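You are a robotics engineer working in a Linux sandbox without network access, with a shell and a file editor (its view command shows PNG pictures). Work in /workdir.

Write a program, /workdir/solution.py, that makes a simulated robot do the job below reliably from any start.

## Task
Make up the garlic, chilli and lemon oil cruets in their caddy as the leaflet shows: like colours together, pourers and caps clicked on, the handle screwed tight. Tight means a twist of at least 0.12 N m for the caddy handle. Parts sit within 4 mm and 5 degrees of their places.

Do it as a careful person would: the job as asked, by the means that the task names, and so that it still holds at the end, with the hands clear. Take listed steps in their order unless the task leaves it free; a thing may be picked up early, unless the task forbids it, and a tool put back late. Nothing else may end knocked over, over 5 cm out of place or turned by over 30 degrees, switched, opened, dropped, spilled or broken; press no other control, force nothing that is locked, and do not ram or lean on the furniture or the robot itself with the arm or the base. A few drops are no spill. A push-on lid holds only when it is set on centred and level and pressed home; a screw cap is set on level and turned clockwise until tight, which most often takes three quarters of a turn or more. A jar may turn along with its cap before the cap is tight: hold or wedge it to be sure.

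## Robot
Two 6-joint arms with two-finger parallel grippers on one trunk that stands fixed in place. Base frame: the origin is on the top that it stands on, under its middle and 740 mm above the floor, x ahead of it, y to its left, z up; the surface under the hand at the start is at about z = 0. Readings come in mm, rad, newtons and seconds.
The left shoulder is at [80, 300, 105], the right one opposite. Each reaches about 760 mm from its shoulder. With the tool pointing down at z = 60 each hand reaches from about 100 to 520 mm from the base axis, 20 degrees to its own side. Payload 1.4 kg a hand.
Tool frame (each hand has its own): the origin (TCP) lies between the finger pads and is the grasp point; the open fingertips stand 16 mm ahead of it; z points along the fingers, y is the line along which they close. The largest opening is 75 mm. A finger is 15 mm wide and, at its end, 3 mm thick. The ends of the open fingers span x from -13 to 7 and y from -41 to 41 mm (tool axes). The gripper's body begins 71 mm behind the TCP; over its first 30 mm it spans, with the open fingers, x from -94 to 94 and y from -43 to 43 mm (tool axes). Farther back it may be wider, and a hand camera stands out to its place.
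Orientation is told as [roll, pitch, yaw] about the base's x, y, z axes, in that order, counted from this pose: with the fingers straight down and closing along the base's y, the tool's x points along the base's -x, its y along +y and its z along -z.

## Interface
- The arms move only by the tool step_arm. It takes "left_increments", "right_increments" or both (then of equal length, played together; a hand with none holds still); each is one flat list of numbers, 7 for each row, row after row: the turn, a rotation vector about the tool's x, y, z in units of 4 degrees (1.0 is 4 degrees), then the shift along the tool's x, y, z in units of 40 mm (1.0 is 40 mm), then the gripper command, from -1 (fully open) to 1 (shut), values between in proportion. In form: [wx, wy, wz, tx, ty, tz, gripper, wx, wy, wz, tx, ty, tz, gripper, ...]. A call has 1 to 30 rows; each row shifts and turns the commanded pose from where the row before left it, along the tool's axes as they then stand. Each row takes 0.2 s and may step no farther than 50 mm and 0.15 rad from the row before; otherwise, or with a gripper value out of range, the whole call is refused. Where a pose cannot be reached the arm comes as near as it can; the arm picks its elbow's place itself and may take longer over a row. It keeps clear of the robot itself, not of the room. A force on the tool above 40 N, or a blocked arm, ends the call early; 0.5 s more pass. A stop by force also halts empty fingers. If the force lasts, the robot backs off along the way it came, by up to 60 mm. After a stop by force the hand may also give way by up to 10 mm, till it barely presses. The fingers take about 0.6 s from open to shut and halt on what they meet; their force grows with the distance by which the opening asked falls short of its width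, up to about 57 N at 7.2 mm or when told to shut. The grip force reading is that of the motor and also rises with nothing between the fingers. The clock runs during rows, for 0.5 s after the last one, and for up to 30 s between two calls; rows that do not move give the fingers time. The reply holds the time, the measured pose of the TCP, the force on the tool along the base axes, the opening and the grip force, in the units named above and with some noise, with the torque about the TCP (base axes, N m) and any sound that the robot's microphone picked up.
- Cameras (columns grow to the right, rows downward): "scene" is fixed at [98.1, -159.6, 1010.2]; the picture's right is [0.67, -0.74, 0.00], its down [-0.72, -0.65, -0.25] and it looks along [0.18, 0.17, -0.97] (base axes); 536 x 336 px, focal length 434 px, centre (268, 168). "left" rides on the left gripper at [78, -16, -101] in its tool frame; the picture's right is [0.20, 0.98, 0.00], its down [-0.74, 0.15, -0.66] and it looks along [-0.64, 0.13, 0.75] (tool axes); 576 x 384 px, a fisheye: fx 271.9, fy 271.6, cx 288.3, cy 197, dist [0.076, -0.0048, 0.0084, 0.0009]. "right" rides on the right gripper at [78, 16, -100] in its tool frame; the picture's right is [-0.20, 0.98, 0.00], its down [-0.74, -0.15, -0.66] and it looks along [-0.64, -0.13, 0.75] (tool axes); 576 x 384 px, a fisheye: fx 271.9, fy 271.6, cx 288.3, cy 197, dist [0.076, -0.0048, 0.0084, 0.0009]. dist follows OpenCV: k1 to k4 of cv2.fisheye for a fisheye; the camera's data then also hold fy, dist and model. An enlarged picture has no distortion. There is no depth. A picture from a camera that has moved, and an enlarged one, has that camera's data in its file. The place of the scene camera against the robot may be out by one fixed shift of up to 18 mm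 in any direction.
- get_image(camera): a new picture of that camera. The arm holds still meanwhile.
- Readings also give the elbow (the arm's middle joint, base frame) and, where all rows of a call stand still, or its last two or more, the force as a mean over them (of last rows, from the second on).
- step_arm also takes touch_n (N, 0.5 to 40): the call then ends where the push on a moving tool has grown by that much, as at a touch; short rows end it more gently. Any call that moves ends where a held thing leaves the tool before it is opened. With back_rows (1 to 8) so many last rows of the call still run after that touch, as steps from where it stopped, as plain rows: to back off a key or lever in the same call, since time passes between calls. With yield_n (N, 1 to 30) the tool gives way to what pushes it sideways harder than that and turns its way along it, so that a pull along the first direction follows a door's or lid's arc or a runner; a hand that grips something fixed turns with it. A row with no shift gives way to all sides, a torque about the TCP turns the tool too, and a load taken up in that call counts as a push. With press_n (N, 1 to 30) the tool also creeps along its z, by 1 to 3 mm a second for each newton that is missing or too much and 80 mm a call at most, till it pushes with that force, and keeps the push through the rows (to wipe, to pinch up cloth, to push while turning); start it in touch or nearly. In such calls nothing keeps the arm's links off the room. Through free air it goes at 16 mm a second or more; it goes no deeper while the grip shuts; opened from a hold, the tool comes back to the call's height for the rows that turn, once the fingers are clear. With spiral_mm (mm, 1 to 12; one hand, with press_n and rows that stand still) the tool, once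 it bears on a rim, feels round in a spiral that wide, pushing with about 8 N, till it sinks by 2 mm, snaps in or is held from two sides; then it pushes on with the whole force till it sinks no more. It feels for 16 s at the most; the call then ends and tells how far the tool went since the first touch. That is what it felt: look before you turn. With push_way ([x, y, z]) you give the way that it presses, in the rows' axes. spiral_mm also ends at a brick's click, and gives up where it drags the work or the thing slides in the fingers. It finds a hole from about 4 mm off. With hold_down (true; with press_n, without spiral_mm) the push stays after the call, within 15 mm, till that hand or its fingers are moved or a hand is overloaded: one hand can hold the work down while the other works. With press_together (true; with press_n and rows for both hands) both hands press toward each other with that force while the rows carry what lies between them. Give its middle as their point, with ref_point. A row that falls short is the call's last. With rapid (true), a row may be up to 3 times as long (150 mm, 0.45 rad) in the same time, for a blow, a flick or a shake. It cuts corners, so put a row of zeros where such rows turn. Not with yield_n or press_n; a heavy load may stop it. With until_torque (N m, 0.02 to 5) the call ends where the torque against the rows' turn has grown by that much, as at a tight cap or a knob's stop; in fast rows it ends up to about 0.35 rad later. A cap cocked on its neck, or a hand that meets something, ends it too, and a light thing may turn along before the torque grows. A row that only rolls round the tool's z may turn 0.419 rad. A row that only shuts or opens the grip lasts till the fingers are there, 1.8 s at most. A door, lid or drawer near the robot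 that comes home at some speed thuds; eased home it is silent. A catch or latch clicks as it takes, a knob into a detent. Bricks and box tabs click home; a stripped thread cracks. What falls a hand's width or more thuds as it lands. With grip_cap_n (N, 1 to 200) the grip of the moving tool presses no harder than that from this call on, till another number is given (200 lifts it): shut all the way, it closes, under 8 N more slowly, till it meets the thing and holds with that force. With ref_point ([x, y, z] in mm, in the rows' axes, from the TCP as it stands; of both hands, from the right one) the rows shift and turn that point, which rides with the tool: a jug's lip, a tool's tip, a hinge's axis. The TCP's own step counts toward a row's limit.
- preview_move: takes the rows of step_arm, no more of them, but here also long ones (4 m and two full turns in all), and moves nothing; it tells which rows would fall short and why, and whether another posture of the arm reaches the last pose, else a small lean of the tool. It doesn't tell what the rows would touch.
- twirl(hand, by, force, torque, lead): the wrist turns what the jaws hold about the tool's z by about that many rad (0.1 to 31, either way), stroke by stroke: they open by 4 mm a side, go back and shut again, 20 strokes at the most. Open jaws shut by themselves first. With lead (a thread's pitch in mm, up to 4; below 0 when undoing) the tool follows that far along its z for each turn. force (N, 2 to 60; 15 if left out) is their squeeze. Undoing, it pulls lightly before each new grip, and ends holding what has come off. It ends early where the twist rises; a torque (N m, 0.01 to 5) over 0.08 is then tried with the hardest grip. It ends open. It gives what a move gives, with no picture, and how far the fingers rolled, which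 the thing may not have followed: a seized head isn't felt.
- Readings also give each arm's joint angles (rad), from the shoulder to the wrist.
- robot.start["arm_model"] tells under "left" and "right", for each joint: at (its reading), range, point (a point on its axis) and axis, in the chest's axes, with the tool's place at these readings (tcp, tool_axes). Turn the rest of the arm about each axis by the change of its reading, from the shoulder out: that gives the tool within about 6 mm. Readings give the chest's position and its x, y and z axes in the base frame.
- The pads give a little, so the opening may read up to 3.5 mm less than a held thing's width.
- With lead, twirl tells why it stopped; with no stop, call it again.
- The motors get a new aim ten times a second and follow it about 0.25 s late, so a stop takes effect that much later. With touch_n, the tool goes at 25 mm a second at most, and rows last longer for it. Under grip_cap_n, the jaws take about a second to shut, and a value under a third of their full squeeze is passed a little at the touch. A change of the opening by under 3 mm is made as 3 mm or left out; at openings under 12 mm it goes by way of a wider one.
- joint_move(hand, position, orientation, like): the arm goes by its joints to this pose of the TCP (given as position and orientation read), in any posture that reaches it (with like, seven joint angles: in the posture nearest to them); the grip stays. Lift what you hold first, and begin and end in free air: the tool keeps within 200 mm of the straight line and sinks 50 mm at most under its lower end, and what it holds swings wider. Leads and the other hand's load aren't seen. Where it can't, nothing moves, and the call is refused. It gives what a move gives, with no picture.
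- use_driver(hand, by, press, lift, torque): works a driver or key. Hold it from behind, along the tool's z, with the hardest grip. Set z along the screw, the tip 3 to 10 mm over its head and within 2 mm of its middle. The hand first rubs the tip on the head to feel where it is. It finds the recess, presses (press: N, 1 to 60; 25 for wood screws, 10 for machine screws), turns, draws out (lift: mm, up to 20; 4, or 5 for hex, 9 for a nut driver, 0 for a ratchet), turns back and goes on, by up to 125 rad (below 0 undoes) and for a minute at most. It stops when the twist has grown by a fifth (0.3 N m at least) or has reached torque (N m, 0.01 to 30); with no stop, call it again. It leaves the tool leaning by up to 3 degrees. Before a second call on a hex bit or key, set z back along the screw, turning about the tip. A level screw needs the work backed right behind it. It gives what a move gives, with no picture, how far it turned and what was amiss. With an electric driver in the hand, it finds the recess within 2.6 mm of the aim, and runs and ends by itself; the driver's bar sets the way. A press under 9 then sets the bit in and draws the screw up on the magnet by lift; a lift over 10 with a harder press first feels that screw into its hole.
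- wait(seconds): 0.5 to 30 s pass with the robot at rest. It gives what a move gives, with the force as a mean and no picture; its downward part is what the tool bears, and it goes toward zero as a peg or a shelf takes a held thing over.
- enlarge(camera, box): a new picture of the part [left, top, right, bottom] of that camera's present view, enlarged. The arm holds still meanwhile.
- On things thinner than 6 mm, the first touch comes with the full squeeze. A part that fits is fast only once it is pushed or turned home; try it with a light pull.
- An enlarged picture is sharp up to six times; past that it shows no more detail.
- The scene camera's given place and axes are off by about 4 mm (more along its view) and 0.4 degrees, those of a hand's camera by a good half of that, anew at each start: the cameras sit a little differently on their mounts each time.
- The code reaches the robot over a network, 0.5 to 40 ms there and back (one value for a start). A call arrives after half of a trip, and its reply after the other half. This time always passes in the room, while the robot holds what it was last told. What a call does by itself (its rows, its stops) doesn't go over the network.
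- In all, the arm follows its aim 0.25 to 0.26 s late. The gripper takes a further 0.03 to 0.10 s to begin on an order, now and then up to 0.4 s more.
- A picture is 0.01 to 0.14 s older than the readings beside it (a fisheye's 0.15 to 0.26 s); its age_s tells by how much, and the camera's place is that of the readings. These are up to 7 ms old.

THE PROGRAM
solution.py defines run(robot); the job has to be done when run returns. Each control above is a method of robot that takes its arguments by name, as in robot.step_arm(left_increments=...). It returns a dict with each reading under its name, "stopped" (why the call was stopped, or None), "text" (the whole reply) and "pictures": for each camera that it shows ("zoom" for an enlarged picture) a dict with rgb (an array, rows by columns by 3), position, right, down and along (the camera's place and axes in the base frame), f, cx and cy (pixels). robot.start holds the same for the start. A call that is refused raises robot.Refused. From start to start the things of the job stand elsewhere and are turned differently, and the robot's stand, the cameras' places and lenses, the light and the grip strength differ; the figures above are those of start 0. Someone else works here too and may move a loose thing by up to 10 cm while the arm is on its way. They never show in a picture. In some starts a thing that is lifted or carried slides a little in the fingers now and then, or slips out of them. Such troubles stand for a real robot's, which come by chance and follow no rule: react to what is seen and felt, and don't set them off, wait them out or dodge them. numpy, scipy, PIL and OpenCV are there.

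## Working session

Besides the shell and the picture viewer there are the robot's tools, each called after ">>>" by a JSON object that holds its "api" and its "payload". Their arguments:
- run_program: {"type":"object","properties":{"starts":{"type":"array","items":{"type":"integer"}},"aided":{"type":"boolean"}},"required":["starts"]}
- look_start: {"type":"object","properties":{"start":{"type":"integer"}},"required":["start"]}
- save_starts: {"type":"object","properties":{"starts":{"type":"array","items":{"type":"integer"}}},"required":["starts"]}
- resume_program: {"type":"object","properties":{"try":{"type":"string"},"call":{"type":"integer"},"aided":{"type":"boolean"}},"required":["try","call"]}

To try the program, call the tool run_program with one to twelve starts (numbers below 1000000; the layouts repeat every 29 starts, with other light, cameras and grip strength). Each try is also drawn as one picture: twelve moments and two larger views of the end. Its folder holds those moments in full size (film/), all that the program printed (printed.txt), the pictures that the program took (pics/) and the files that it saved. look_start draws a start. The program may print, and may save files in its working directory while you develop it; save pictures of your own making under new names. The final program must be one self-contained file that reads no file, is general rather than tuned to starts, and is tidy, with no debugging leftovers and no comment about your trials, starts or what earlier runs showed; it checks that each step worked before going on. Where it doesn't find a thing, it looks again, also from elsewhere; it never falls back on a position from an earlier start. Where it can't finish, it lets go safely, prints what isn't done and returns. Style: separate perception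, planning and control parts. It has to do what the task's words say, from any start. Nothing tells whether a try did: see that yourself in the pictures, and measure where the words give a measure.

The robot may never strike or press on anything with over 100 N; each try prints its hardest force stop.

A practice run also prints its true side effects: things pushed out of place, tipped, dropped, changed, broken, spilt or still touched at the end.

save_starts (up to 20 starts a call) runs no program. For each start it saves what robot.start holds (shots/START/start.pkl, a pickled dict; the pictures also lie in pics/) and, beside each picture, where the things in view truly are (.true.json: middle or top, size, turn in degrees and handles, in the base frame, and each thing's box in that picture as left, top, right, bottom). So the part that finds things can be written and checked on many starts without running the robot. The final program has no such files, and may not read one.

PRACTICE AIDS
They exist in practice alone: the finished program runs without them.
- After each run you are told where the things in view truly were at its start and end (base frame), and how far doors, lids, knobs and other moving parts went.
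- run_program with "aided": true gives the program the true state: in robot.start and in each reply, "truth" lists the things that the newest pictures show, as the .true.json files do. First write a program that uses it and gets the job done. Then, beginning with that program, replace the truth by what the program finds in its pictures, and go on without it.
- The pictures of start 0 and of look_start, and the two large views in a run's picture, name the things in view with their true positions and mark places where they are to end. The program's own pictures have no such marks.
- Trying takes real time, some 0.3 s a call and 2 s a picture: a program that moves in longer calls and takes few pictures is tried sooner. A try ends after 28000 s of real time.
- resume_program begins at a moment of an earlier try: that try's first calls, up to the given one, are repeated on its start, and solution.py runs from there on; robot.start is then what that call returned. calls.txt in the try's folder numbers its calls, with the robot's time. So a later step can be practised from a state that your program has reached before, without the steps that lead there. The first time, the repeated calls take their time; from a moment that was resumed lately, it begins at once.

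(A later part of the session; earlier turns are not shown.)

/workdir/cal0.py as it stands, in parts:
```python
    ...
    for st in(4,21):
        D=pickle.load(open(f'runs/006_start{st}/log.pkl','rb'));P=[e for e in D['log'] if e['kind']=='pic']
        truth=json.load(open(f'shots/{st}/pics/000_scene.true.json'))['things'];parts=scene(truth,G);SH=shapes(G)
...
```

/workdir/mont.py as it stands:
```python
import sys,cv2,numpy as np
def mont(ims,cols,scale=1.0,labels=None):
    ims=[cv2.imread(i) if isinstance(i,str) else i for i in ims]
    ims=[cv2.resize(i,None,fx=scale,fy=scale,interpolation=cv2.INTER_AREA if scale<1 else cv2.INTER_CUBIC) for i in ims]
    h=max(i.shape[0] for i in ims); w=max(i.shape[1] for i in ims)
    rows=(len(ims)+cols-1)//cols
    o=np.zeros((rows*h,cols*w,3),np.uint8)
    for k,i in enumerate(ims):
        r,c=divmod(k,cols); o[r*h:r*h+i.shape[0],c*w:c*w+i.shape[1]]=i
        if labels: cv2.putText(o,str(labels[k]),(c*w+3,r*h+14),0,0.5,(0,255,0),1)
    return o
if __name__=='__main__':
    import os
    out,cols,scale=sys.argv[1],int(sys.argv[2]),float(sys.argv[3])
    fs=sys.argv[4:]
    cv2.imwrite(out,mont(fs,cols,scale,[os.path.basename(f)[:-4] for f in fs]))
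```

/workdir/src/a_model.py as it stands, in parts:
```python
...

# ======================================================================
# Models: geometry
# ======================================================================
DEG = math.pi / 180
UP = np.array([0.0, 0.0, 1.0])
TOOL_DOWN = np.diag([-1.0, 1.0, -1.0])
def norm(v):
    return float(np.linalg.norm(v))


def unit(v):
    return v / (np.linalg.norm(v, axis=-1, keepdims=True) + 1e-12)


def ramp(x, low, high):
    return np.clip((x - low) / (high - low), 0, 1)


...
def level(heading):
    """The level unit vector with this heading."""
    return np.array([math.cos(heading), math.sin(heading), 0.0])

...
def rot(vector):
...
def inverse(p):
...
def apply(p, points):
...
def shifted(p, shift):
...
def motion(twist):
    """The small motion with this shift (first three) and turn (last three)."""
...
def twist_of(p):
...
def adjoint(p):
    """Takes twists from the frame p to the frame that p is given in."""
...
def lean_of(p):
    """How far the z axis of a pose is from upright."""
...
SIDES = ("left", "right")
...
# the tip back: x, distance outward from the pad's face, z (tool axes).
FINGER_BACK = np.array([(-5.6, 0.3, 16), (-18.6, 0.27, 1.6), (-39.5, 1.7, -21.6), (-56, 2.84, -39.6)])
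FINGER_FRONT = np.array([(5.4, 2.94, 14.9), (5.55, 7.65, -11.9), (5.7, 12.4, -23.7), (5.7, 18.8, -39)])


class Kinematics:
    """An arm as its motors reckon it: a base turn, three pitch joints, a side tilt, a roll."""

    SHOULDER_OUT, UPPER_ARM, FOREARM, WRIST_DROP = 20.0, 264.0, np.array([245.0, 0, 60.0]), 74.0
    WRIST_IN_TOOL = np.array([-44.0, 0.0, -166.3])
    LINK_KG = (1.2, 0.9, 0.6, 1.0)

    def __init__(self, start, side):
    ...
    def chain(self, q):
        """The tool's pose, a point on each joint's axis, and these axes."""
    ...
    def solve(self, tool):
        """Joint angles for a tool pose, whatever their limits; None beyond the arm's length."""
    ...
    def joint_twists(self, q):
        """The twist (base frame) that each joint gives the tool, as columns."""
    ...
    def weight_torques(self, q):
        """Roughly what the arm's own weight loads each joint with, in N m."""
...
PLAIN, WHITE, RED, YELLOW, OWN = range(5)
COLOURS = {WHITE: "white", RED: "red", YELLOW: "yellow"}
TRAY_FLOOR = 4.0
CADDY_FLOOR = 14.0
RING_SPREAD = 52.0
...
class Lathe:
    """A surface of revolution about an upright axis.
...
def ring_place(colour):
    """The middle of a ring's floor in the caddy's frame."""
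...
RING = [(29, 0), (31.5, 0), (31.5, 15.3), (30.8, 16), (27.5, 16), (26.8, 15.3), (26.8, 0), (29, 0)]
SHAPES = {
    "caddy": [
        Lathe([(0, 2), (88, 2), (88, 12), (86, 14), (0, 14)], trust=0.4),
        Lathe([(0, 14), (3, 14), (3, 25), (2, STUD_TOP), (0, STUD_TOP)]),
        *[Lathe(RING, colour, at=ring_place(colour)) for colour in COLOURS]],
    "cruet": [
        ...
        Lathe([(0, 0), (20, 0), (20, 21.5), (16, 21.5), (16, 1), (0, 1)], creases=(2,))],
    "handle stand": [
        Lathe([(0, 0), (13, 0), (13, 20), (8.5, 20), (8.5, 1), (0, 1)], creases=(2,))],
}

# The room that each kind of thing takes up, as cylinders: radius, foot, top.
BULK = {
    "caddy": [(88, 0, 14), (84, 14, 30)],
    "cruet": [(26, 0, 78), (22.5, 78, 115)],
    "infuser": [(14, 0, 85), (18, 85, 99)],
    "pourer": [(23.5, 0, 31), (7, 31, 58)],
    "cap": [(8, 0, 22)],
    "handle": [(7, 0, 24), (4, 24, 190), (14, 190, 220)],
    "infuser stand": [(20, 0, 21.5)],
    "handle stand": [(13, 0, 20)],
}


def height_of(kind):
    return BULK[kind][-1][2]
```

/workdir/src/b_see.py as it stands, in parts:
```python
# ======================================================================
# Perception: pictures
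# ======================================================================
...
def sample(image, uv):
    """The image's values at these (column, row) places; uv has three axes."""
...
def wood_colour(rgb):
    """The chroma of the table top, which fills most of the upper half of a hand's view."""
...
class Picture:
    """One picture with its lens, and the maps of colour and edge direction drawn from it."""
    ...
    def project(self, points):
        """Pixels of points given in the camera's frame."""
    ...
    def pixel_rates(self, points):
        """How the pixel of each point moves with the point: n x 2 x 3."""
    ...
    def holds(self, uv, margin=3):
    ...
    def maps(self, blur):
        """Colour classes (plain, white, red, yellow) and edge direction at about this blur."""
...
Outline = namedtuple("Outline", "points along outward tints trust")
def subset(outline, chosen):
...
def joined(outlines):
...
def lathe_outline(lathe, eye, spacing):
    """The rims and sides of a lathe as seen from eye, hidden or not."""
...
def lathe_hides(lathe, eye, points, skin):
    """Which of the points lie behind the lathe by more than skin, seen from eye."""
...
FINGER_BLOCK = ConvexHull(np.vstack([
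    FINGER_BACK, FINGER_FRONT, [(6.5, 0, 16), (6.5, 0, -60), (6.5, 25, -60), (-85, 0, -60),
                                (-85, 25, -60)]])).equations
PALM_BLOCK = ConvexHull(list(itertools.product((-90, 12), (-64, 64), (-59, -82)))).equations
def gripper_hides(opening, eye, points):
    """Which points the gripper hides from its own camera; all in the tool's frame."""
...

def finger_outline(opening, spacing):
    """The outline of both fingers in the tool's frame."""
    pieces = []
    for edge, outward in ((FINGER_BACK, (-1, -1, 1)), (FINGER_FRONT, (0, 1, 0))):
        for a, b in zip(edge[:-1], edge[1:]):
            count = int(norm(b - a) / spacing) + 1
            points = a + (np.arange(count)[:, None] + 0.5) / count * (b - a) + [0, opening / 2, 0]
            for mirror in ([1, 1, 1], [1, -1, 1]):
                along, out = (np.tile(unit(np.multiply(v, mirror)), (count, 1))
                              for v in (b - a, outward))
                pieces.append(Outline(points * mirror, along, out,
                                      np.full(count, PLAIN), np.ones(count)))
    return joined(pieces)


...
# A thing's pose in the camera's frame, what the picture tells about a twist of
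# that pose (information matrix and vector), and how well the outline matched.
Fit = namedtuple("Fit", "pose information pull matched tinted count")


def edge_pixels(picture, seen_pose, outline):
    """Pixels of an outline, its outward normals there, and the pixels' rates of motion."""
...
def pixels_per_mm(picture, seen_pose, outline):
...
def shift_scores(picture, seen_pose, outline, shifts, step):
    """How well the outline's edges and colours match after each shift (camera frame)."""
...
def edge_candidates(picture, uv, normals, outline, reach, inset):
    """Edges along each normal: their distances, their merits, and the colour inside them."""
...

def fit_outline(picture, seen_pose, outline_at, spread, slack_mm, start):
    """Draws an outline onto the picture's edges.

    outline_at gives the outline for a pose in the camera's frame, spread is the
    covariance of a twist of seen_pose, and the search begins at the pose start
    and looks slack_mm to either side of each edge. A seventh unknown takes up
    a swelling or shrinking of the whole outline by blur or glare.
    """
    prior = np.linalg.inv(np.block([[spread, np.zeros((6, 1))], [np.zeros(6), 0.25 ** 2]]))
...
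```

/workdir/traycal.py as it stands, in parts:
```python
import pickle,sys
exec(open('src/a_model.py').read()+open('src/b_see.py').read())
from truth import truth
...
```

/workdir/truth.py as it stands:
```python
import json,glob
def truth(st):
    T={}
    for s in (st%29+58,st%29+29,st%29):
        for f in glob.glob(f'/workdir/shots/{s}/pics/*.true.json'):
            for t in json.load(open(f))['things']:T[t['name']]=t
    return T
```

View /workdir/view/a.png

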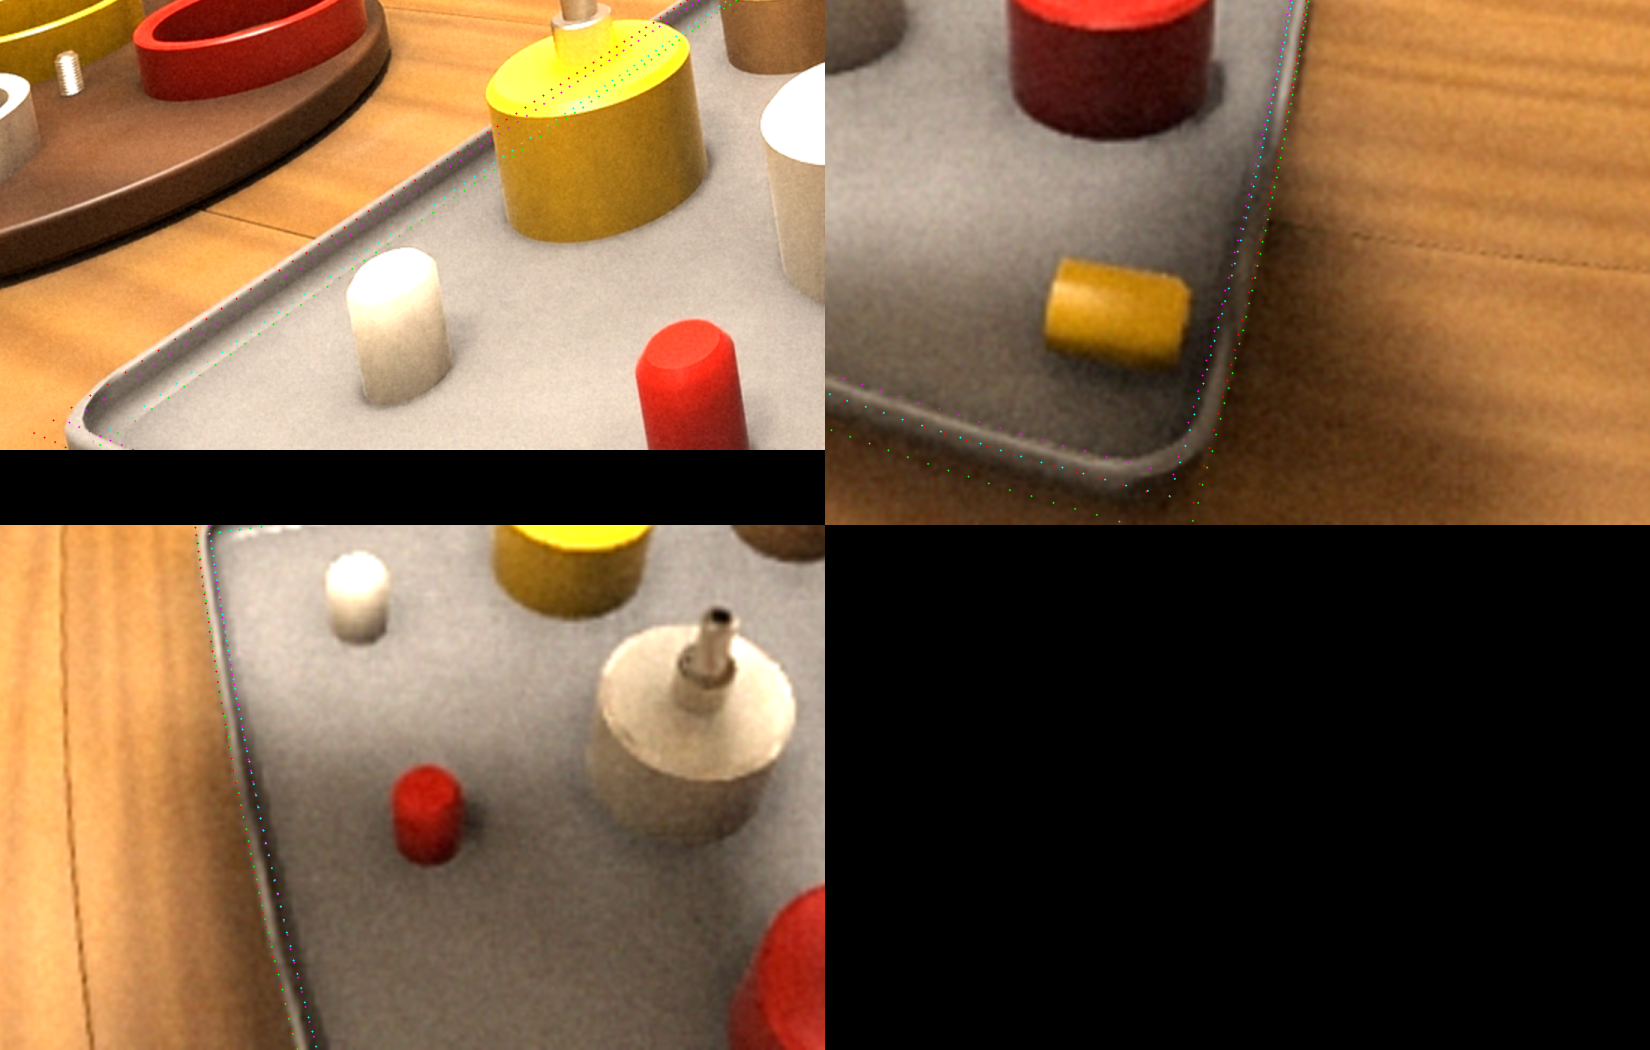

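```bash
cd /workdir && python3 - <<'EOF'
s=open('src/a_model.py').read()
i=s.index('# The room that each kind of thing takes up')
s=s[:i]+'''# The room that each kind of thing takes up, as cylinders: radius, foot, top.
BULK = {
    "caddy": [(88, 0, 14), (84, 14, 30)],
    "cruet": [(26, 0, 80), (22.5, 80, 115)],
    "infuser": [(14, 0, 85), (18, 85, 88), (12.5, 88, 99)],
    "pourer": [(23.5, 0, 31), (7, 31, 42), (4, 42, 58)],
    "cap": [(8, 0, 22)],
    "handle": [(7, 0, 24), (4, 24, 190), (14, 190, 220)],
    "infuser stand": [(20, 0, 21.5)],
    "handle stand": [(13, 0, 20)],
    "tray": [(0, 0, TRAY_RIM)],
}

# How a part is handled: the width it is gripped by, the lowest that a fingertip
# may come on it, what it sits on, how high on that, how deep it goes on or in,
# and the push that clicks it home.
Handling = namedtuple("Handling", "width lowest support seat depth push")
HANDLING = {
    "cruet": Handling(52, 51, "caddy", CADDY_FLOOR, 16, 0),
    "infuser": Handling(25, 89.5, "cruet", 30, 85, 0),
    "pourer": Handling(47, 8, "cruet", 103, 26, 30),
    "cap": Handling(16, 5, "pourer", 41.7, 16.3, 20),
    "handle": Handling(28, 194, "caddy", CADDY_FLOOR, 12, 0),
}

# A part on its side: the height of its foot's middle, and the slope of its axis.
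LYING = {"cruet": (26, 0), "infuser": (14, 4 / 85), "pourer": (23.5, 0), "cap": (8, 0),
         "handle": (7, 7 / 196)}


def height_of(kind):
    return BULK[kind][-1][2]


def width_of(kind):
    return 2 * max(radius for radius, _, _ in BULK[kind])


def lying_pose(kind, middle, heading):
    """A part on its side, its middle over this point of a level top, its top toward the heading."""
    high, slope = LYING[kind]
    foot = middle - level(heading) * height_of(kind) / 2 + UP * high
    return pose(foot, rot(UP * heading) @ rot([0, math.pi / 2 - slope, 0]))
'''
s=s.replace('''TRAY_FLOOR = 4.0
''','''TRAY_FLOOR, TRAY_RIM = 4.0, 10.0
TRAY_HALF = np.array([115.0, 120.0])
''')
s=s.replace('''    "handle stand": [
        Lathe([(0, 0), (13, 0), (13, 20), (8.5, 20), (8.5, 1), (0, 1)], creases=(2,))],
''','''    "handle stand": [
        Lathe([(0, 0), (13, 0), (13, 20), (8.5, 20), (8.5, 1), (0, 1)], creases=(2,))],
    "tray": [],
    "ring": [Lathe(RING, OWN)],
''')
s=s.replace('''FINGER_BACK = np.array([(-5.6, 0.3, 16), (-18.6, 0.27, 1.6), (-39.5, 1.7, -21.6), (-56, 2.84, -39.6)])
FINGER_FRONT = np.array([(5.4, 2.94, 14.9), (5.55, 7.65, -11.9), (5.7, 12.4, -23.7), (5.7, 18.8, -39)])
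''','''FINGER_BACK = np.array([(-5.6, 0.3, 16), (-18.6, 0.27, 1.6), (-39.5, 1.7, -21.6),
                        (-56, 2.84, -39.6)])
FINGER_FRONT = np.array([(5.4, 2.94, 14.9), (5.55, 7.65, -11.9), (5.7, 12.4, -23.7),
                         (5.7, 18.8, -39)])


def read_pose(reading, side):
    """The tool's pose as a reading gives it."""
    roll, pitch, yaw = np.eye(3) * reading[side + "_orientation"]
    return pose(reading[side + "_position"], rot(yaw) @ rot(pitch) @ rot(roll) @ TOOL_DOWN)
''')
open('src/a_model.py','w').write(s)

s=open('src/b_see.py').read()
s=s.replace('''    FINGER_BACK, FINGER_FRONT, [(6.5, 0, 16), (6.5, 0, -60), (6.5, 25, -60), (-85, 0, -60),
                                (-85, 25, -60)]])).equations''','''    FINGER_BACK, FINGER_FRONT,
    [(5.6, 0, 16), (5.6, 0, -60), (5.6, 27, -60), (-75, 0, -60), (-75, 20, -60)]])).equations''')
i=s.index('def finger_outline');j=s.index('# ======================================================================\n# Perception: matching')
s=s[:i]+'''def straight_outline(a, b, outward, spacing, trust=1.0):
    """The outline of a straight edge from a to b."""
    count = int(norm(b - a) / spacing) + 1
    return Outline(a + (np.arange(count)[:, None] + 0.5) / count * (b - a),
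                   np.tile(unit(b - a), (count, 1)), np.tile(outward, (count, 1)),
                   np.full(count, PLAIN), np.full(count, trust))


def finger_outline(opening):
    """The outline of both fingers in the tool's frame."""
    pieces = []
    for edge, outward in ((FINGER_BACK, (-1, -1, 1)), (FINGER_FRONT, (0, 1, 0))):
        for mirror in np.array([(1, 1, 1), (1, -1, 1)]):
            corners = (edge + [0, opening / 2, 0]) * mirror
            pieces += [straight_outline(a, b, outward * mirror, 1.5)
                       for a, b in zip(corners[:-1], corners[1:])]
    return joined(pieces)


def tray_outline(spacing):
    """The straight parts of the outer edge of the tray's rim."""
    pieces = []
    for outward in map(level, np.arange(4) * math.pi / 2):
        middle = outward * [*TRAY_HALF - 0.3, 0] + UP * (TRAY_RIM - 1.2)
        half = np.cross(UP, outward) * [*TRAY_HALF - 16, 0]
        pieces.append(straight_outline(middle - half, middle + half, outward, 2 * spacing, 0.03))
    return joined(pieces)


def own_outline(kind, colour, eye, spacing):
    """The outline that a thing shows to an eye in its frame, with nothing else in the way."""
    if kind == "tray":
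        return tray_outline(spacing)
    outline = joined([lathe_outline(lathe, eye, spacing) for lathe in SHAPES[kind] if lathe.trust])
    outline.tints[outline.tints == OWN] = colour
    return subset(outline, ~thing_hides(kind, eye, outline.points, 1.5))


def thing_hides(kind, eye, points, skin):
    hidden = np.zeros(len(points), bool)
    for lathe in SHAPES[kind]:
        if lathe.opaque:
            hidden |= lathe_hides(lathe, eye, points, skin)
    return hidden


'''+s[j:]
i=s.index('def fit_outline')
s=s[:i]+'''def fit_outline(picture, seen_pose, outline, spread, start, slack_mm):
    """Draws an outline onto the picture's edges.

    spread is the covariance of a twist of seen_pose. The search begins at the
    pose start and looks slack_mm to either side of each edge. A seventh unknown
    takes up a swelling or shrinking of the whole outline by blur or glare.
    """
    scale = pixels_per_mm(picture, start, outline)
    fine = max(0.55, 0.22 * scale)
    prior = np.zeros((7, 7))
    prior[:6, :6] = np.linalg.inv(spread + np.diag([1e-4] * 3 + [1e-8] * 3))
    prior[6, 6] = 1 / (0.25 ** 2 + (0.05 * scale) ** 2)
    worth = outline.trust * min(1, INDEPENDENT_EDGES / outline.trust.sum()) / fine ** 2
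    state = np.r_[twist_of(inverse(seen_pose) @ start), 0.0]
    for stage in (1.0, 0.6, 0.3):
        reach = math.ceil(max(3 * fine, stage * slack_mm * scale))
        uv, normals, rates = edge_pixels(picture, seen_pose @ motion(state[:6]), outline)
        distances, merits, inside = edge_candidates(
            picture, uv, normals, outline, reach, max(2, round(0.8 * scale)))
        push = np.einsum("ni,nij->nj", normals, rates)
        jacobian = np.column_stack([push, np.cross(outline.points, push),
                                    outline.outward.any(axis=1)])
        origin, rows = np.r_[state[:6], 0.0], np.arange(len(uv))
        for width in np.geomspace(max(0.6 * reach, fine), max(0.25 * reach, fine), 6):
            misses = distances - (jacobian @ (state - origin))[:, None]
            weights = merits / (1 + (misses / width) ** 2) ** 2
            best = weights.argmax(axis=1)
            weights = weights[rows, best] * worth
            information = jacobian.T @ (jacobian * weights[:, None])
            pull = jacobian.T @ (weights * distances[rows, best]) + information @ origin
            state = np.linalg.solve(information + prior, pull)
    near = np.exp(-0.5 * (misses[rows, best] / (1.3 * fine)) ** 2)
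    matched = np.average(near * ramp(merits[rows, best], 0.03, 0.3), weights=outline.trust)
    tinted = [inside[rows, best][outline.tints == colour].mean() / (0.5 if colour == WHITE else 1)
              for colour in COLOURS if (outline.tints == colour).sum() >= 6]
    swell = information[:6, 6] / (information[6, 6] + prior[6, 6])
    return Fit(seen_pose @ motion(state[:6]),
               information[:6, :6] - np.outer(swell, information[6, :6]),
               pull[:6] - swell * pull[6], matched, min(tinted, default=1.0),
               state[:6] @ prior[:6, :6] @ state[:6])


def best_start(picture, seen_pose, outline, spread):
    """The shift of seen_pose, within its spread, that matches best; and how coarse that was."""
    middle = outline.points.mean(axis=0)
    carry = seen_pose[:3, :3] @ adjoint(pose(-middle))[:3]
    variances, axes = np.linalg.eigh(carry @ spread @ carry.T)
    sigmas = np.sqrt(np.maximum(variances, 1e-6))
    scale = pixels_per_mm(picture, seen_pose, outline)
    rates = picture.pixel_rates(apply(seen_pose, outline.points[::4])) @ axes
    seen_sigmas = sigmas * np.sqrt((rates ** 2).sum(axis=1).mean(axis=0)) / scale
    if seen_sigmas.max() < 0.6:
        return seen_pose, 1.8
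    step = max(0.8, 1 / scale)
    while np.prod(2 * np.round(3 * seen_sigmas / step) + 1) > 2500:
        step *= 1.2
    counts = np.round(3 * seen_sigmas / step).astype(int)
    grid = np.array(list(itertools.product(
        *(np.arange(-n, n + 1) * step / sigma for n, sigma in zip(counts, seen_sigmas)))))
    shifts = (grid * sigmas) @ axes.T
    sparse = subset(outline, slice(None, None, 1 + len(outline.points) // 150))
    scores = shift_scores(picture, seen_pose, sparse, shifts, step) - 0.01 * (grid ** 2).sum(axis=1)
    return shifted(seen_pose, shifts[scores.argmax()]), 1.5 + step
'''
s=s.replace('''# that pose (information matrix and vector), and how well the outline matched.
Fit = namedtuple("Fit", "pose information pull matched tinted count")
''','''# that pose (information matrix and vector), how well its edges and colours
# matched, and the square of how many sigmas it lies from where it was expected.
Fit = namedtuple("Fit", "pose information pull matched tinted surprise")
INDEPENDENT_EDGES = 24
''')
open('src/b_see.py','w').write(s)
EOF
cat > src/c_belief.py <<'EOF'


# ======================================================================
# Perception: what is believed about the arms and the parts
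# ======================================================================

class Frame:
    """An uncertain pose in the frame of its parent, or of the base if it has none."""

    size = 6

    def __init__(self, parent=None, local=None):
        self.parent, self.local = parent, np.eye(4) if local is None else local
        self.span = None

    @property
    def pose(self):
        return self.local if self.parent is None else self.parent.pose @ self.local

    @property
    def root(self):
        return self if self.parent is None else self.parent.root

    def own_rates(self):
        return adjoint(self.pose)

    def correct(self, errors):
        self.local = self.local @ motion(errors)


class Tool(Frame):
    """Where a tool truly is.

    Each joint is off its reading by an offset, a share of its angle, a sag under
    the arm's weight, and a drift that changes as the arm moves.
    """

    size = 24
    SIGMAS = DEG * np.array([2, 2, 2, 2, 2, 2,
                             0.7, 0.7, 0.7, 0.7, 0.7, 0.7,
                             0, 0.25, 0.9, 0.9, 0.9, 0.9,
                             0.15, 0.2, 0.25, 0.3, 0.3, 0.3])
    DRIFT_ANGLE = 1.0
    REST = np.array([0, 0.2, 1.5, 1.2, math.pi / 2, 0])

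    def __init__(self, start, side):
        super().__init__()
        self.side, self.kinematics = side, Kinematics(start, side)
        self.errors = np.zeros(self.size)
        self.opening = start[side + "_width"]
        self.set_reading(read_pose(start, side))
        picture = Picture(start["pictures"][side], None)
        self.given_mount = inverse(self.reading) @ picture.given_pose
        self.lens = picture
        self.camera = Frame(self, self.given_mount)

    def error_terms(self, q):
        return np.hstack([np.eye(6), np.diag(q - self.REST),
                          np.diag(self.kinematics.weight_torques(q)), np.eye(6)])

    def set_reading(self, reading):
        self.reading, self.read_joints = reading, self.kinematics.solve(reading)
        self.terms = self.error_terms(self.read_joints)
        self.correct(0)

    def correct(self, errors):
        self.errors = self.errors + errors
        self.joints = self.read_joints + self.terms @ self.errors
        self.local = self.kinematics.chain(self.joints)[0]

    def own_rates(self):
        return self.kinematics.joint_twists(self.joints) @ self.terms

    def joints_to_read(self, joints, rounds=3):
        """What the joints read when they truly stand at these angles."""
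        read = joints - (self.joints - self.read_joints)
        for _ in range(rounds):
            read = joints - self.error_terms(read) @ self.errors
        return read

    def pose_to_read(self, tool):
        """What the tool reads when it truly has this pose."""
        joints = self.kinematics.solve(tool)
        return None if joints is None else self.kinematics.chain(self.joints_to_read(joints))[0]


class Part(Frame):
    """A thing on the table. It is known from its first sight on, and found while it is not lost."""

    def __init__(self, kind, colour=PLAIN):
        super().__init__()
        self.kind, self.colour = kind, colour
        self.name = f"{COLOURS.get(colour, '')} {kind}".strip()
        self.known = self.found = self.seated = False

    @property
    def middle(self):
        return apply(self.pose, UP * height_of(self.kind) / 2)

    @property
    def held(self):
        return isinstance(self.parent, Tool)

    @property
    def upright(self):
        return lean_of(self.pose) < 25 * DEG


class Belief:
    """A Kalman filter over the errors of both arms, their cameras and all parts."""

    MOUNT_SIGMAS = np.array([1.5, 1.5, 3, 0.25 * DEG, 0.25 * DEG, 0.25 * DEG])

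    def __init__(self, start):
        self.tools = {side: Tool(start, side) for side in SIDES}
        self.parts = {(kind, colour): Part(kind, colour) for colour in COLOURS
                      for kind in ("cruet", "infuser", "pourer", "cap", "infuser stand")}
        self.parts.update({(kind, PLAIN): Part(kind)
                           for kind in ("caddy", "handle", "handle stand", "tray")})
        self.caddy, self.tray = self.part("caddy"), self.part("tray")
        self.frames = [*self.tools.values(), *(tool.camera for tool in self.tools.values()),
                       *self.parts.values()]
        self.size = 0
        for frame in self.frames:
            frame.span = slice(self.size, self.size + frame.size)
            self.size += frame.size
        self.covariance = np.zeros((self.size, self.size))
        for tool in self.tools.values():
            self.covariance[tool.span, tool.span] = np.diag(tool.SIGMAS ** 2)
            self.covariance[tool.camera.span, tool.camera.span] = np.diag(self.MOUNT_SIGMAS ** 2)

    def part(self, kind, colour=PLAIN):
        return self.parts.get((kind, colour)) or self.parts.get((kind, PLAIN))

    def found_parts(self):
        return [part for part in self.parts.values()
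                if part.found and getattr(part.root, "found", True)]

    def held_by(self, tool):
        return next((part for part in self.parts.values() if part.parent is tool), None)

    def seat_of(self, part):
        """What a part belongs on, and the pose it belongs in, in that thing's frame."""
        handling = HANDLING[part.kind]
        place = ring_place(part.colour) if part.kind == "cruet" else UP * handling.seat
        return self.part(handling.support, part.colour), pose(place)

    def floor_heights(self, points):
        """The height of the top that a loose thing would rest on at each point."""
        heights = np.zeros(len(points))
        if self.tray.known:
            local = apply(inverse(self.tray.pose), points)
            heights[np.all(np.abs(local[:, :2]) < TRAY_HALF, axis=1)] = TRAY_FLOOR
        return heights

    def rates(self, frame):
        """The twist (base frame) that each error of the belief gives a frame."""
        if frame is None:
            return np.zeros((6, self.size))
        rates = self.rates(frame.parent)
        rates[:, frame.span] += frame.own_rates()
        return rates

    def relation(self, frame, to):
        """A frame's pose in another, and the twist (own frame) that each error gives it there."""
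        local = frame.pose if to is None else inverse(to.pose) @ frame.pose
        return local, adjoint(inverse(frame.pose)) @ (self.rates(frame) - self.rates(to))

    def spread(self, rates):
        return rates @ self.covariance @ rates.T

    def learn(self, rates, information, pull):
        """Takes in a measurement of the twist that these rates give."""
        shared = self.covariance @ rates.T
        gain = shared @ np.linalg.inv(np.eye(len(pull)) + information @ rates @ shared)
        self.covariance -= gain @ information @ shared.T
        self.covariance = (self.covariance + self.covariance.T) / 2
        errors = gain @ pull
        for frame in self.frames:
            frame.correct(errors[frame.span])

    def take_reading(self, side, reading):
        tool = self.tools[side]
        before = tool.read_joints
        tool.set_reading(reading)
        self.let_drift(tool, np.abs(tool.read_joints - before).sum())

    def let_drift(self, tool, angle):
        """The arm's drift changes as it does over so much motion of its joints."""
        keep = math.exp(-angle / tool.DRIFT_ANGLE)
        drift = slice(tool.span.stop - 6, tool.span.stop)
        self.covariance[drift] *= keep
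        self.covariance[:, drift] *= keep
        self.covariance[drift, drift] += np.diag(tool.SIGMAS[-6:] ** 2) * (1 - keep ** 2)
        tool.correct(np.r_[np.zeros(18), (keep - 1) * tool.errors[-6:]])

    def put(self, part, parent, local):
        """Forgets where a part was, and takes it to be just here."""
        part.parent, part.local = parent, local
        self.covariance[part.span] = 0
        self.covariance[:, part.span] = 0

    def loosen(self, frame, shift, turn, about=None):
        """Adds doubt (mm, degrees) along the axes of the pose about, or else its own."""
        carry = np.eye(6) if about is None else adjoint(inverse(frame.pose) @ about)
        sigmas = np.r_[np.ones(3) * shift, np.ones(3) * turn * DEG]
        self.covariance[frame.span, frame.span] += carry @ np.diag(sigmas ** 2) @ carry.T

    def attach(self, part, parent):
        """From now on the part moves with this parent."""
        local, rates = self.relation(part, parent)
        change = np.eye(self.size)
        change[part.span] = rates
        self.covariance = change @ self.covariance @ change.T
        part.parent, part.local = parent, local

    def require(self, part, to, wanted, shift, turn, axes=None):
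        """Takes in that the part has the wanted pose in the frame to, give or take so much."""
        local, rates = self.relation(part, to)
        carry = np.eye(6) if axes is None else adjoint(inverse(axes) @ local)
        sigmas = np.r_[np.ones(3) * shift, np.ones(3) * turn * DEG]
        information = carry.T @ np.diag(sigmas ** -2.0) @ carry
        self.learn(rates, information, information @ twist_of(inverse(local) @ wanted))
EOF
cat > src/d_eyes.py <<'EOF'


# ======================================================================
# Perception: following and finding the parts in pictures
# ======================================================================

SEEN, HIDDEN, MISSING = "seen", "hidden", "missing"
WORK_AREA = np.array([(90.0, -640.0), (480.0, 560.0)])
SCAN_STEP = 3.0


class View:
    """A picture of a hand's camera, held against the belief."""

    def __init__(self, belief, tool, picture):
        self.belief, self.tool, self.picture = belief, tool, picture

    # ---- what should be in sight

    def in_sight(self, points, skip=None):
        """Which points (camera frame) are in the picture and behind no thing but skip."""
        camera = self.tool.camera
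        clear = self.picture.holds(self.picture.project(points)) & (points[:, 2] > 10)
        clear[clear] = ~gripper_hides(self.tool.opening, camera.local[:3, 3],
                                      apply(camera.local, points[clear]))
        rays, camera_pose = unit(points), camera.pose
        for other in self.belief.found_parts():
            if other is skip or other.kind == "tray":
                continue
            middle = apply(inverse(camera_pose), other.middle)
            size = math.hypot(height_of(other.kind), width_of(other.kind)) / 2
            near = clear & (middle @ middle - (rays @ middle) ** 2 < size ** 2)
            if near.any():
                into = inverse(other.pose) @ camera_pose
                clear[near] = ~thing_hides(other.kind, into[:3, 3], apply(into, points[near]), 0.3)
        return clear

    def outline(self, part, seen_pose):
        """The part's outline that is in sight, and what share of the whole that is."""
        eye = inverse(seen_pose)[:3, 3]
        spacing = max(4 * norm(eye) / self.picture.focal[0], 0.04 * width_of(part.kind), 0.7)
        whole = own_outline(part.kind, part.colour, eye, spacing)
        outline = subset(whole, self.in_sight(apply(seen_pose, whole.points), part))
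        return outline, outline.trust.sum() / whole.trust.sum()

    # ---- following

    def fit(self, part, search=True):
        """A fit of the part near where it is believed, with its rates and its share in sight."""
        seen_pose, rates = self.belief.relation(part, self.tool.camera)
        spread = self.belief.spread(rates)
        outline, share = self.outline(part, seen_pose)
        if share < 0.15 or len(outline.points) < 14:
            return None, rates, share
        start, slack = seen_pose, SCAN_STEP + 2
        if search:
            start, slack = best_start(self.picture, seen_pose, outline, spread)
        for _ in range(3):
            fit = fit_outline(self.picture, seen_pose, outline, spread, start, slack)
            moved = apply(fit.pose, outline.points) - apply(seen_pose, outline.points)
            if np.abs(moved).max() < 1.5 or slack < 1.6:
                break
            start, slack = fit.pose, 1.5
            outline, share = self.outline(part, start)
            if share < 0.15 or len(outline.points) < 14:
                return None, rates, share
        return fit, rates, share

    @staticmethod
    def convinces(fit, matched=0.5):
        return fit is not None and fit.matched > matched and fit.tinted > 0.35 and fit.surprise < 25

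    def follow(self, part):
        """Corrects the belief by the part's look; tells whether it was seen, hidden or missing."""
        fit, rates, share = self.fit(part)
        if fit is None:
            return HIDDEN
        if not self.convinces(fit, 0.72) and part.kind != "tray":
            before = self.belief.covariance.copy()
            self.doubt(part)
            wider, rates, _ = self.fit(part)
            if self.convinces(wider) and (wider.matched > fit.matched + 0.1
                                          or not self.convinces(fit)):
                fit = wider
            else:
                self.belief.covariance = before
        if not self.convinces(fit):
            return MISSING if share > 0.4 else HIDDEN
        self.belief.learn(rates, fit.information, fit.pull)
        return SEEN

    def doubt(self, part):
        """Allows that the part has been nudged, or has slid in the fingers."""
        if part.held:
            pinch = self.belief.tools[part.parent.side].pose @ pose(UP * 8)
            self.belief.loosen(part, (4, 0.2, 4), (0.5, 6, 0.5), pinch)
        elif part.parent is not None:
            self.belief.loosen(part, (1.5, 1.5, 3), (2, 2, 0))
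        else:
            self.belief.loosen(part, (5, 5, 0.5), (0.5, 0.5, 4), pose(part.middle))

    def follow_fingers(self):
        """Corrects the camera's mount by the look of the fingers."""
        seen_pose, rates = self.belief.relation(self.tool, self.tool.camera)
        spread, outline = self.belief.spread(rates), finger_outline(self.tool.opening)
        fit = fit_outline(self.picture, seen_pose, outline, spread,
                          *best_start(self.picture, seen_pose, outline, spread))
        if self.convinces(fit, 0.7):
            self.belief.learn(rates, fit.information, fit.pull)
            return True
        return False

    # ---- finding

    def spots(self, around, radius):
        """A grid of points of the table within radius of a place."""
        low = np.maximum(around[:2] - radius, WORK_AREA[0] - 60)
        high = np.minimum(around[:2] + radius, WORK_AREA[1] + [0, 60])
        x, y = np.meshgrid(*(np.arange(a, b, SCAN_STEP) for a, b in zip(low, high)))
        spots = np.column_stack([x.ravel(), y.ravel(), np.zeros(x.size)])
        return spots[np.hypot(*(spots - around)[:, :2].T) < radius]

    def promising(self, kind, colour, rest, spots):
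        """Which shifts of the pose rest put a thing's coloured piece on its colour."""
        lathe, to_camera = SHAPES[kind][0], inverse(self.tool.camera.pose)
        radius, height = 0.85 * lathe.profile[:, 0].max(), np.median(lathe.profile[:, 1])
        probes = np.array([radius * level(k * math.pi / 4) + UP * height for k in range(8)])
        points = apply(to_camera @ rest, probes) + (spots @ to_camera[:3, :3].T)[:, None]
        uv = self.picture.project(points)
        inside = (self.picture.holds(uv) & (points[..., 2] > 10)).sum(axis=1) >= 5
        if colour == PLAIN or not inside.any():
            return inside
        tints = self.picture.maps(1.4)[0]
        values = np.concatenate([sample(tints, chunk)[..., colour]
                                 for chunk in np.array_split(uv[inside], 1 + len(uv) // 30000)])
        inside[inside] = np.sort(values, axis=1)[:, -4:].mean(axis=1) > 0.4
        return inside

    def scan(self, kind, colour, rest, spots):
        """The best few matches of a thing in the pose rest, shifted to each spot: (score, pose)."""
        spots = spots[self.promising(kind, colour, rest, spots)]
        to_camera, scores = inverse(self.tool.camera.pose), np.zeros(len(spots))
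        tiles = np.floor(spots[:, :2] / 60) @ [1000, 1]
        for tile in np.unique(tiles):
            chosen = tiles == tile
            middle = spots[chosen].mean(axis=0)
            seen_pose = to_camera @ shifted(rest, middle)
            outline = own_outline(kind, colour, inverse(seen_pose)[:3, 3], 2.5)
            outline = subset(outline, slice(None, None, 1 + len(outline.points) // 70))
            scores[chosen] = shift_scores(self.picture, seen_pose, outline,
                                          (spots[chosen] - middle) @ to_camera[:3, :3].T, SCAN_STEP)
        best = []
        while len(best) < 4 and len(scores) and scores.max() > 0.2:
            spot = spots[scores.argmax()]
            best.append((scores.max(), shifted(rest, spot)))
            scores[np.linalg.norm(spots - spot, axis=1) < 12] = 0
        return best

    def caddy_guesses(self, spots):
        """Poses of the caddy: a vivid ring is found first, then the turn about that ring."""
        to_camera, guesses = inverse(self.tool.camera.pose), []
        nudges = np.array(list(itertools.product((-3, 0, 3), (-3, 0, 3), (0,))))
        for colour in (RED, YELLOW):
            for _, ring in self.scan("ring", colour, pose(UP * CADDY_FLOOR), spots)[:2]:
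                for turn in np.arange(0, 360, 6) * DEG:
                    guess = ring @ pose(rotation=rot(UP * turn)) @ pose(-ring_place(colour))
                    seen_pose = to_camera @ guess
                    outline = joined([lathe_outline(lathe, inverse(seen_pose)[:3, 3], 8)
                                      for lathe in SHAPES["caddy"][2:]])
                    scores = shift_scores(self.picture, seen_pose, outline,
                                          nudges @ to_camera[:3, :3].T, 5)
                    guesses.append((scores.max(), shifted(guess, nudges[scores.argmax()])))
        return guesses

    def guesses(self, part, spots, lying):
        """Likely poses of a part that rests on one of the spots, best first."""
        if part.kind == "caddy":
            guesses = self.caddy_guesses(spots)
        elif lying:
            guesses = [guess for heading in np.arange(0, 180, 180 / self.turns(part)) * DEG
                       for guess in self.scan(part.kind, part.colour,
                                              lying_pose(part.kind, np.zeros(3), heading), spots)]
        else:
            guesses = self.scan(part.kind, part.colour, pose(), spots)
        guesses.sort(key=lambda guess: -guess[0])
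        return [guess for _, guess in guesses if self.has_room(part, guess)][:5]

    @staticmethod
    def turns(part):
        return 8

    def has_room(self, part, guess):
        """Whether a part could be there without running into a thing that has been found."""
        middle = apply(guess, UP * height_of(part.kind) / 2)
        return all(norm((other.middle - middle)[:2]) > (width_of(part.kind) + width_of(other.kind)) / 2 - 6
                   for other in self.belief.found_parts()
                   if other.parent is None and other.kind in ("caddy", *HANDLING) and other.upright)

    def suppose(self, part, guess, floor_doubt):
        """Takes a part to rest about in this pose."""
        self.belief.put(part, None, guess)
        rests_on = pose([*part.middle[:2], 0])
        turn = 20 if part.kind == "caddy" or not part.upright else 0
        self.belief.loosen(part, (60, 60, floor_doubt), (0.2, 0.2, turn), rests_on)

    def find(self, part, around, radius, lying=False):
        """Looks for a part within radius of a place; tells whether it is found now."""
        spots, floor_doubt = self.spots(around, radius), 0.3
        if part.kind != "caddy":
            spots[:, 2] = TRAY_FLOOR
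            if part.known or lying:
                spots[:, 2], floor_doubt = TRAY_FLOOR / 2, 2.0
        before = part.parent, part.local, self.belief.covariance.copy()
        results = []
        for guess in self.guesses(part, spots, lying):
            self.suppose(part, guess, floor_doubt)
            fit, _, share = self.fit(part, search=False)
            if self.convinces(fit, 0.6) and share > 0.5:
                results.append((fit.matched * min(1, fit.tinted + 0.3) * share ** 0.25, guess))
        if not results:
            part.parent, part.local, self.belief.covariance = before
            return False
        self.suppose(part, max(results, key=lambda result: result[0])[1], floor_doubt)
        fit, rates, _ = self.fit(part, search=False)
        self.belief.learn(rates, fit.information, fit.pull)
        part.known = part.found = True
        return True
EOF
cat > dev.py <<'EOF'
import glob,pickle,time,sys
exec(compile(''.join(open(f).read() for f in sorted(glob.glob('/workdir/src/[a-y]_*.py'))),'/workdir/_all.py','exec'))
open('/workdir/_all.py','w').write(''.join(open(f).read() for f in sorted(glob.glob('/workdir/src/[a-y]_*.py'))))
from truth import truth
from mont import mont
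np.set_printoptions(precision=2,suppress=True,linewidth=200)
TN={'white cruet':'garlic oil cruet','red cruet':'chilli oil cruet','yellow cruet':'lemon oil cruet','white infuser':'garlic infuser','red infuser':'chilli infuser','yellow infuser':'lemon infuser','caddy':'cruet caddy','handle':'caddy handle','tray':'pourer tray',**{c+' pourer':c+' pourer' for c in('white','red','yellow')},**{c+' cap':c+' spout cap' for c in('white','red','yellow')}}
def overlay(view,rgb,parts=None,k=1.5,gain=1.4):
    im=cv2.resize(np.clip(rgb[...,::-1]*gain,0,255).astype(np.uint8),None,fx=k,fy=k,interpolation=cv2.INTER_CUBIC)
    for p in parts or view.belief.found_parts():
        sp=inverse(view.tool.camera.pose)@p.pose;o,_=view.outline(p,sp)
        for u in (view.picture.project(apply(sp,o.points))+.5)*k: cv2.circle(im,tuple(np.round(u*4-2).astype(int)),3,(0,255,0),-1,shift=2)
    return im[::-1,::-1].copy()
EOF
cat > t1.py <<'EOF'
from dev import *
st=int(sys.argv[1]);D=pickle.load(open(f'runs/006_start{st}/log.pkl','rb'));P=[e for e in D['log'] if e['kind']=='pic'];T=truth(st)
B=Belief(D['start']);wood={h:wood_colour(D['start']['pictures'][h]['rgb']) for h in SIDES}
of=View.fit;last={}
def fit(s,part,search=True):
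    r=of(s,part,search);last.setdefault(part.name,[]).append(r[0] and (round(r[0].matched,2),round(r[0].tinted,2),round(r[0].surprise),round(r[2],2)));return r
View.fit=fit
ims=[]
for h in SIDES: print(View(B,B.tools[h],Picture(D['start']['pictures'][h],wood[h])).follow_fingers())
order=[B.caddy]+[B.part(k,c) for k in('pourer','cruet','infuser','cap') for c in(RED,YELLOW,WHITE)]+[B.part('handle')]
for i in eval(sys.argv[2]):
    e=P[i];h=e['cam'];t=B.tools[h];pic=Picture(e['pic'],wood[h]);B.take_reading(h,pic.given_pose@inverse(t.given_mount));v=View(B,t,pic);t0=time.time();last.clear();out=[]
    for p in order:
        if p.found:
            r=v.follow(p)
            if r!=HIDDEN or any(last[p.name]):out.append((p.name,r))
    t1=time.time()
    for p in order:
        if not p.found and pic.fisheye is not None:
            ok=v.find(p,np.zeros(3),900) or (p.kind=='cap' and v.find(p,np.zeros(3),900,True))
            if p.name in last: out.append((p.name,'FOUND' if ok else 'no'))
    print(i,h,'%.1f %.1f'%(t1-t0,time.time()-t1))
    for n,r in out:print('    ',n,r,' '.join(str(x and tuple(map(float,x))) for x in last[n]))
    ims.append(overlay(v,e['pic']['rgb'],k=1.4))
for p in order:
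    if p.found: print(p.name,p.middle-T[TN[p.name]]['centre'],np.degrees(lean_of(p.pose)).round(1))
cv2.imwrite('view/a.png',mont(ims[:6],2))
EOF
python3 t1.py 4 "[14,20,3,32,26,44]"
```

```text
True
True
14 left 0.0 4.9
     caddy FOUND (0.76, 1.0, 1.0, 0.61) (0.76, 1.0, 1.0, 0.61) (0.75, 1.0, 1.0, 0.61) (0.41, 0.0, 1.0, 0.87) (0.76, 1.0, 1.0, 0.61) (0.76, 1.0, 1.0, 0.61)
     red pourer FOUND (0.75, 0.7599999904632568, 0.0, 1.0) (0.3, 0.6100000143051147, 0.0, 1.0) (0.75, 0.7599999904632568, 0.0, 1.0)
     yellow pourer FOUND (0.82, 0.6800000071525574, 0.0, 1.0) (0.34, 0.7699999809265137, 0.0, 1.0) (0.25, 0.6299999952316284, 0.0, 1.0) (0.82, 0.6800000071525574, 0.0, 1.0)
     white pourer FOUND (0.74, 1.2699999809265137, 0.0, 0.98) (0.48, 1.0399999618530273, 0.0, 1.0) (0.65, 0.4300000071525574, 0.0, 1.0) (0.53, 0.5799999833106995, 0.0, 1.0) (0.74, 1.2699999809265137, 0.0, 0.98)
     red cruet FOUND (0.74, 0.5899999737739563, 0.0, 1.0) (0.26, 0.3499999940395355, 0.0, 1.0) (0.74, 0.5899999737739563, 0.0, 1.0)
     yellow cruet no (0.42, 0.4399999976158142, 0.0, 0.96)
     white cruet no (0.42, 1.2400000095367432, 0.0, 1.0) (0.31, 0.9200000166893005, 0.0, 1.0) (0.36, 1.399999976158142, 0.0, 0.81)
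     red infuser FOUND (0.69, 0.7799999713897705, 0.0, 0.67) (0.32, 0.5699999928474426, 0.0, 1.0) (0.69, 0.7799999713897705, 0.0, 0.67)
     yellow infuser FOUND (0.73, 0.8600000143051147, 0.0, 1.0) (0.4, 0.7799999713897705, 0.0, 1.0) (0.25, 0.4699999988079071, 0.0, 1.0) (0.73, 0.8600000143051147, 0.0, 1.0)
     white infuser FOUND (0.75, 1.440000057220459, 0.0, 1.0) (0.42, 1.2100000381469727, 0.0, 0.92) (0.34, 1.2400000095367432, 0.0, 1.0) (0.75, 1.440000057220459, 0.0, 1.0)
     red cap FOUND (0.97, 1.0, 0.0, 1.0) None (0.97, 1.0, 0.0, 1.0)
     yellow cap no None None None None None None None
     white cap FOUND None None (0.88, 1.4199999570846558, 0.0, 1.0) (0.32, 1.5800000429153442, 0.0, 1.0) (0.88, 1.4199999570846558, 0.0, 1.0)
     handle no None None None None
20 left 0.2 2.0
     caddy seen (0.77, 0.8100000023841858, 0.0, 0.48)
     yellow pourer seen (0.87, 0.699999988079071, 0.0, 0.55)
     red cruet seen (0.72, 0.550000011920929, 1.0, 1.0) (0.72, 0.5600000023841858, 0.0, 1.0)
     red infuser seen (0.76, 0.7599999904632568, 1.0, 1.0)
     yellow cruet FOUND (0.72, 0.6000000238418579, 0.0, 1.0) (0.22, 0.18000000715255737, 0.0, 0.97) (0.72, 0.6000000238418579, 0.0, 1.0)
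     white cruet no (0.49, 1.2400000095367432, 0.0, 1.0) (0.42, 1.3300000429153442, 0.0, 1.0) (0.48, 1.0800000429153442, 0.0, 1.0) (0.39, 1.0299999713897705, 0.0, 1.0)
     yellow cap no None None None None None None None None
     handle FOUND (0.7, 1.0, 0.0, 0.62) (0.69, 1.0, 0.0, 0.64) (0.65, 1.0, 0.0, 0.6) (0.68, 1.0, 0.0, 0.68) (0.7, 1.0, 0.0, 0.62)
3 left 0.3 1.5
     caddy seen (0.72, 0.9700000286102295, 1.0, 0.8) (0.71, 0.9700000286102295, 0.0, 0.8)
     yellow pourer seen (0.75, 0.550000011920929, 1.0, 0.72)
     red cruet seen (0.73, 0.5899999737739563, 1.0, 1.0)
     yellow cruet seen (0.58, 0.8399999737739563, 1.0, 0.34) (0.62, 0.8500000238418579, 0.0, 0.34)
     red infuser seen (0.8, 0.7900000214576721, 1.0, 0.34)
     handle seen (0.22, 1.0, 1.0, 0.66) (0.87, 1.0, 6.0, 0.63)
     white cruet FOUND (0.78, 0.6800000071525574, 0.0, 0.77) (0.36, 1.4800000190734863, 0.0, 0.58) (0.32, 0.75, 0.0, 1.0) (0.31, 1.6399999856948853, 0.0, 0.58) (0.78, 0.6800000071525574, 0.0, 0.77)
     yellow cap no None None None None None None None None
32 right 0.3 1.1
     caddy seen (0.89, 0.9100000262260437, 1.0, 0.48)
     red pourer seen (0.86, 0.8799999952316284, 0.0, 0.58)
     yellow pourer seen (0.86, 0.6899999976158142, 0.0, 1.0)
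     white pourer seen (0.77, 1.0700000524520874, 0.0, 1.0)
     red cruet seen (0.9, 1.0, 0.0, 0.3)
     red infuser seen (0.82, 0.7699999809265137, 1.0, 1.0)
     yellow infuser seen (0.79, 0.8700000047683716, 1.0, 1.0)
     white infuser seen (0.81, 1.4299999475479126, 0.0, 1.0)
     red cap seen (0.96, 1.0, 0.0, 1.0)
     white cap seen (0.83, 1.6100000143051147, 0.0, 1.0)
     yellow cap no None None None None None None
26 right 0.3 1.5
     caddy seen (0.84, 0.9200000166893005, 0.0, 0.93)
     red pourer seen (0.9, 0.8799999952316284, 1.0, 0.96)
     yellow pourer seen (0.84, 0.699999988079071, 0.0, 0.66)
     white pourer seen (0.9, 1.1299999952316284, 0.0, 1.0)
     red cruet seen (0.76, 0.699999988079071, 0.0, 0.93)
     yellow cruet seen (0.65, 0.7799999713897705, 0.0, 0.77) (0.66, 0.7799999713897705, 0.0, 0.77)
     white cruet seen (0.75, 1.2300000190734863, 0.0, 1.0)
     red infuser seen (0.73, 0.75, 0.0, 1.0)
     yellow infuser seen (0.71, 0.8199999928474426, 0.0, 1.0) (0.73, 0.8100000023841858, 0.0, 1.0)
     red cap seen (0.96, 1.0, 0.0, 1.0)
     white cap seen (0.92, 1.590000033378601, 0.0, 1.0)
     handle seen (0.6, 1.0, 1.0, 0.38) (0.67, 1.0, 0.0, 0.43)
     yellow cap no None (0.59, 0.8899999856948853, 0.0, 1.0) (0.56, 0.8199999928474426, 1.0, 1.0) None None None
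44 right 0.3 1.0
     red cruet seen (0.71, 0.5899999737739563, 0.0, 1.0) (0.72, 0.5899999737739563, 0.0, 1.0)
     yellow cruet seen (0.74, 0.800000011920929, 1.0, 0.96)
     white cruet seen (0.74, 1.1200000047683716, 0.0, 0.8)
     handle seen (0.86, 1.0, 1.0, 0.89)
     yellow cap no None None None None None None None None None
caddy [-7.58  6.05  0.13] 0.1
red pourer [ 2.76  5.73 -0.07] 0.1
yellow pourer [-1.76  6.08 -0.09] 0.1
white pourer [0.37 5.86 0.  ] 0.0
red cruet [-12.1    8.27  -0.62] 0.1
yellow cruet [-15.     6.14  -0.47] 0.0
white cruet [-12.34   5.15  -0.46] 0.0
red infuser [-1.27  8.44 -0.73] 0.0
yellow infuser [ 0.46  8.12 -0.45] 0.0
white infuser [ 2.85  8.11 -0.39] 0.0
red cap [0.17 3.91 0.04] 0.0
white cap [-1.7   4.21  0.11] 0.0
handle [-11.11  17.99  -0.04] 0.2
```

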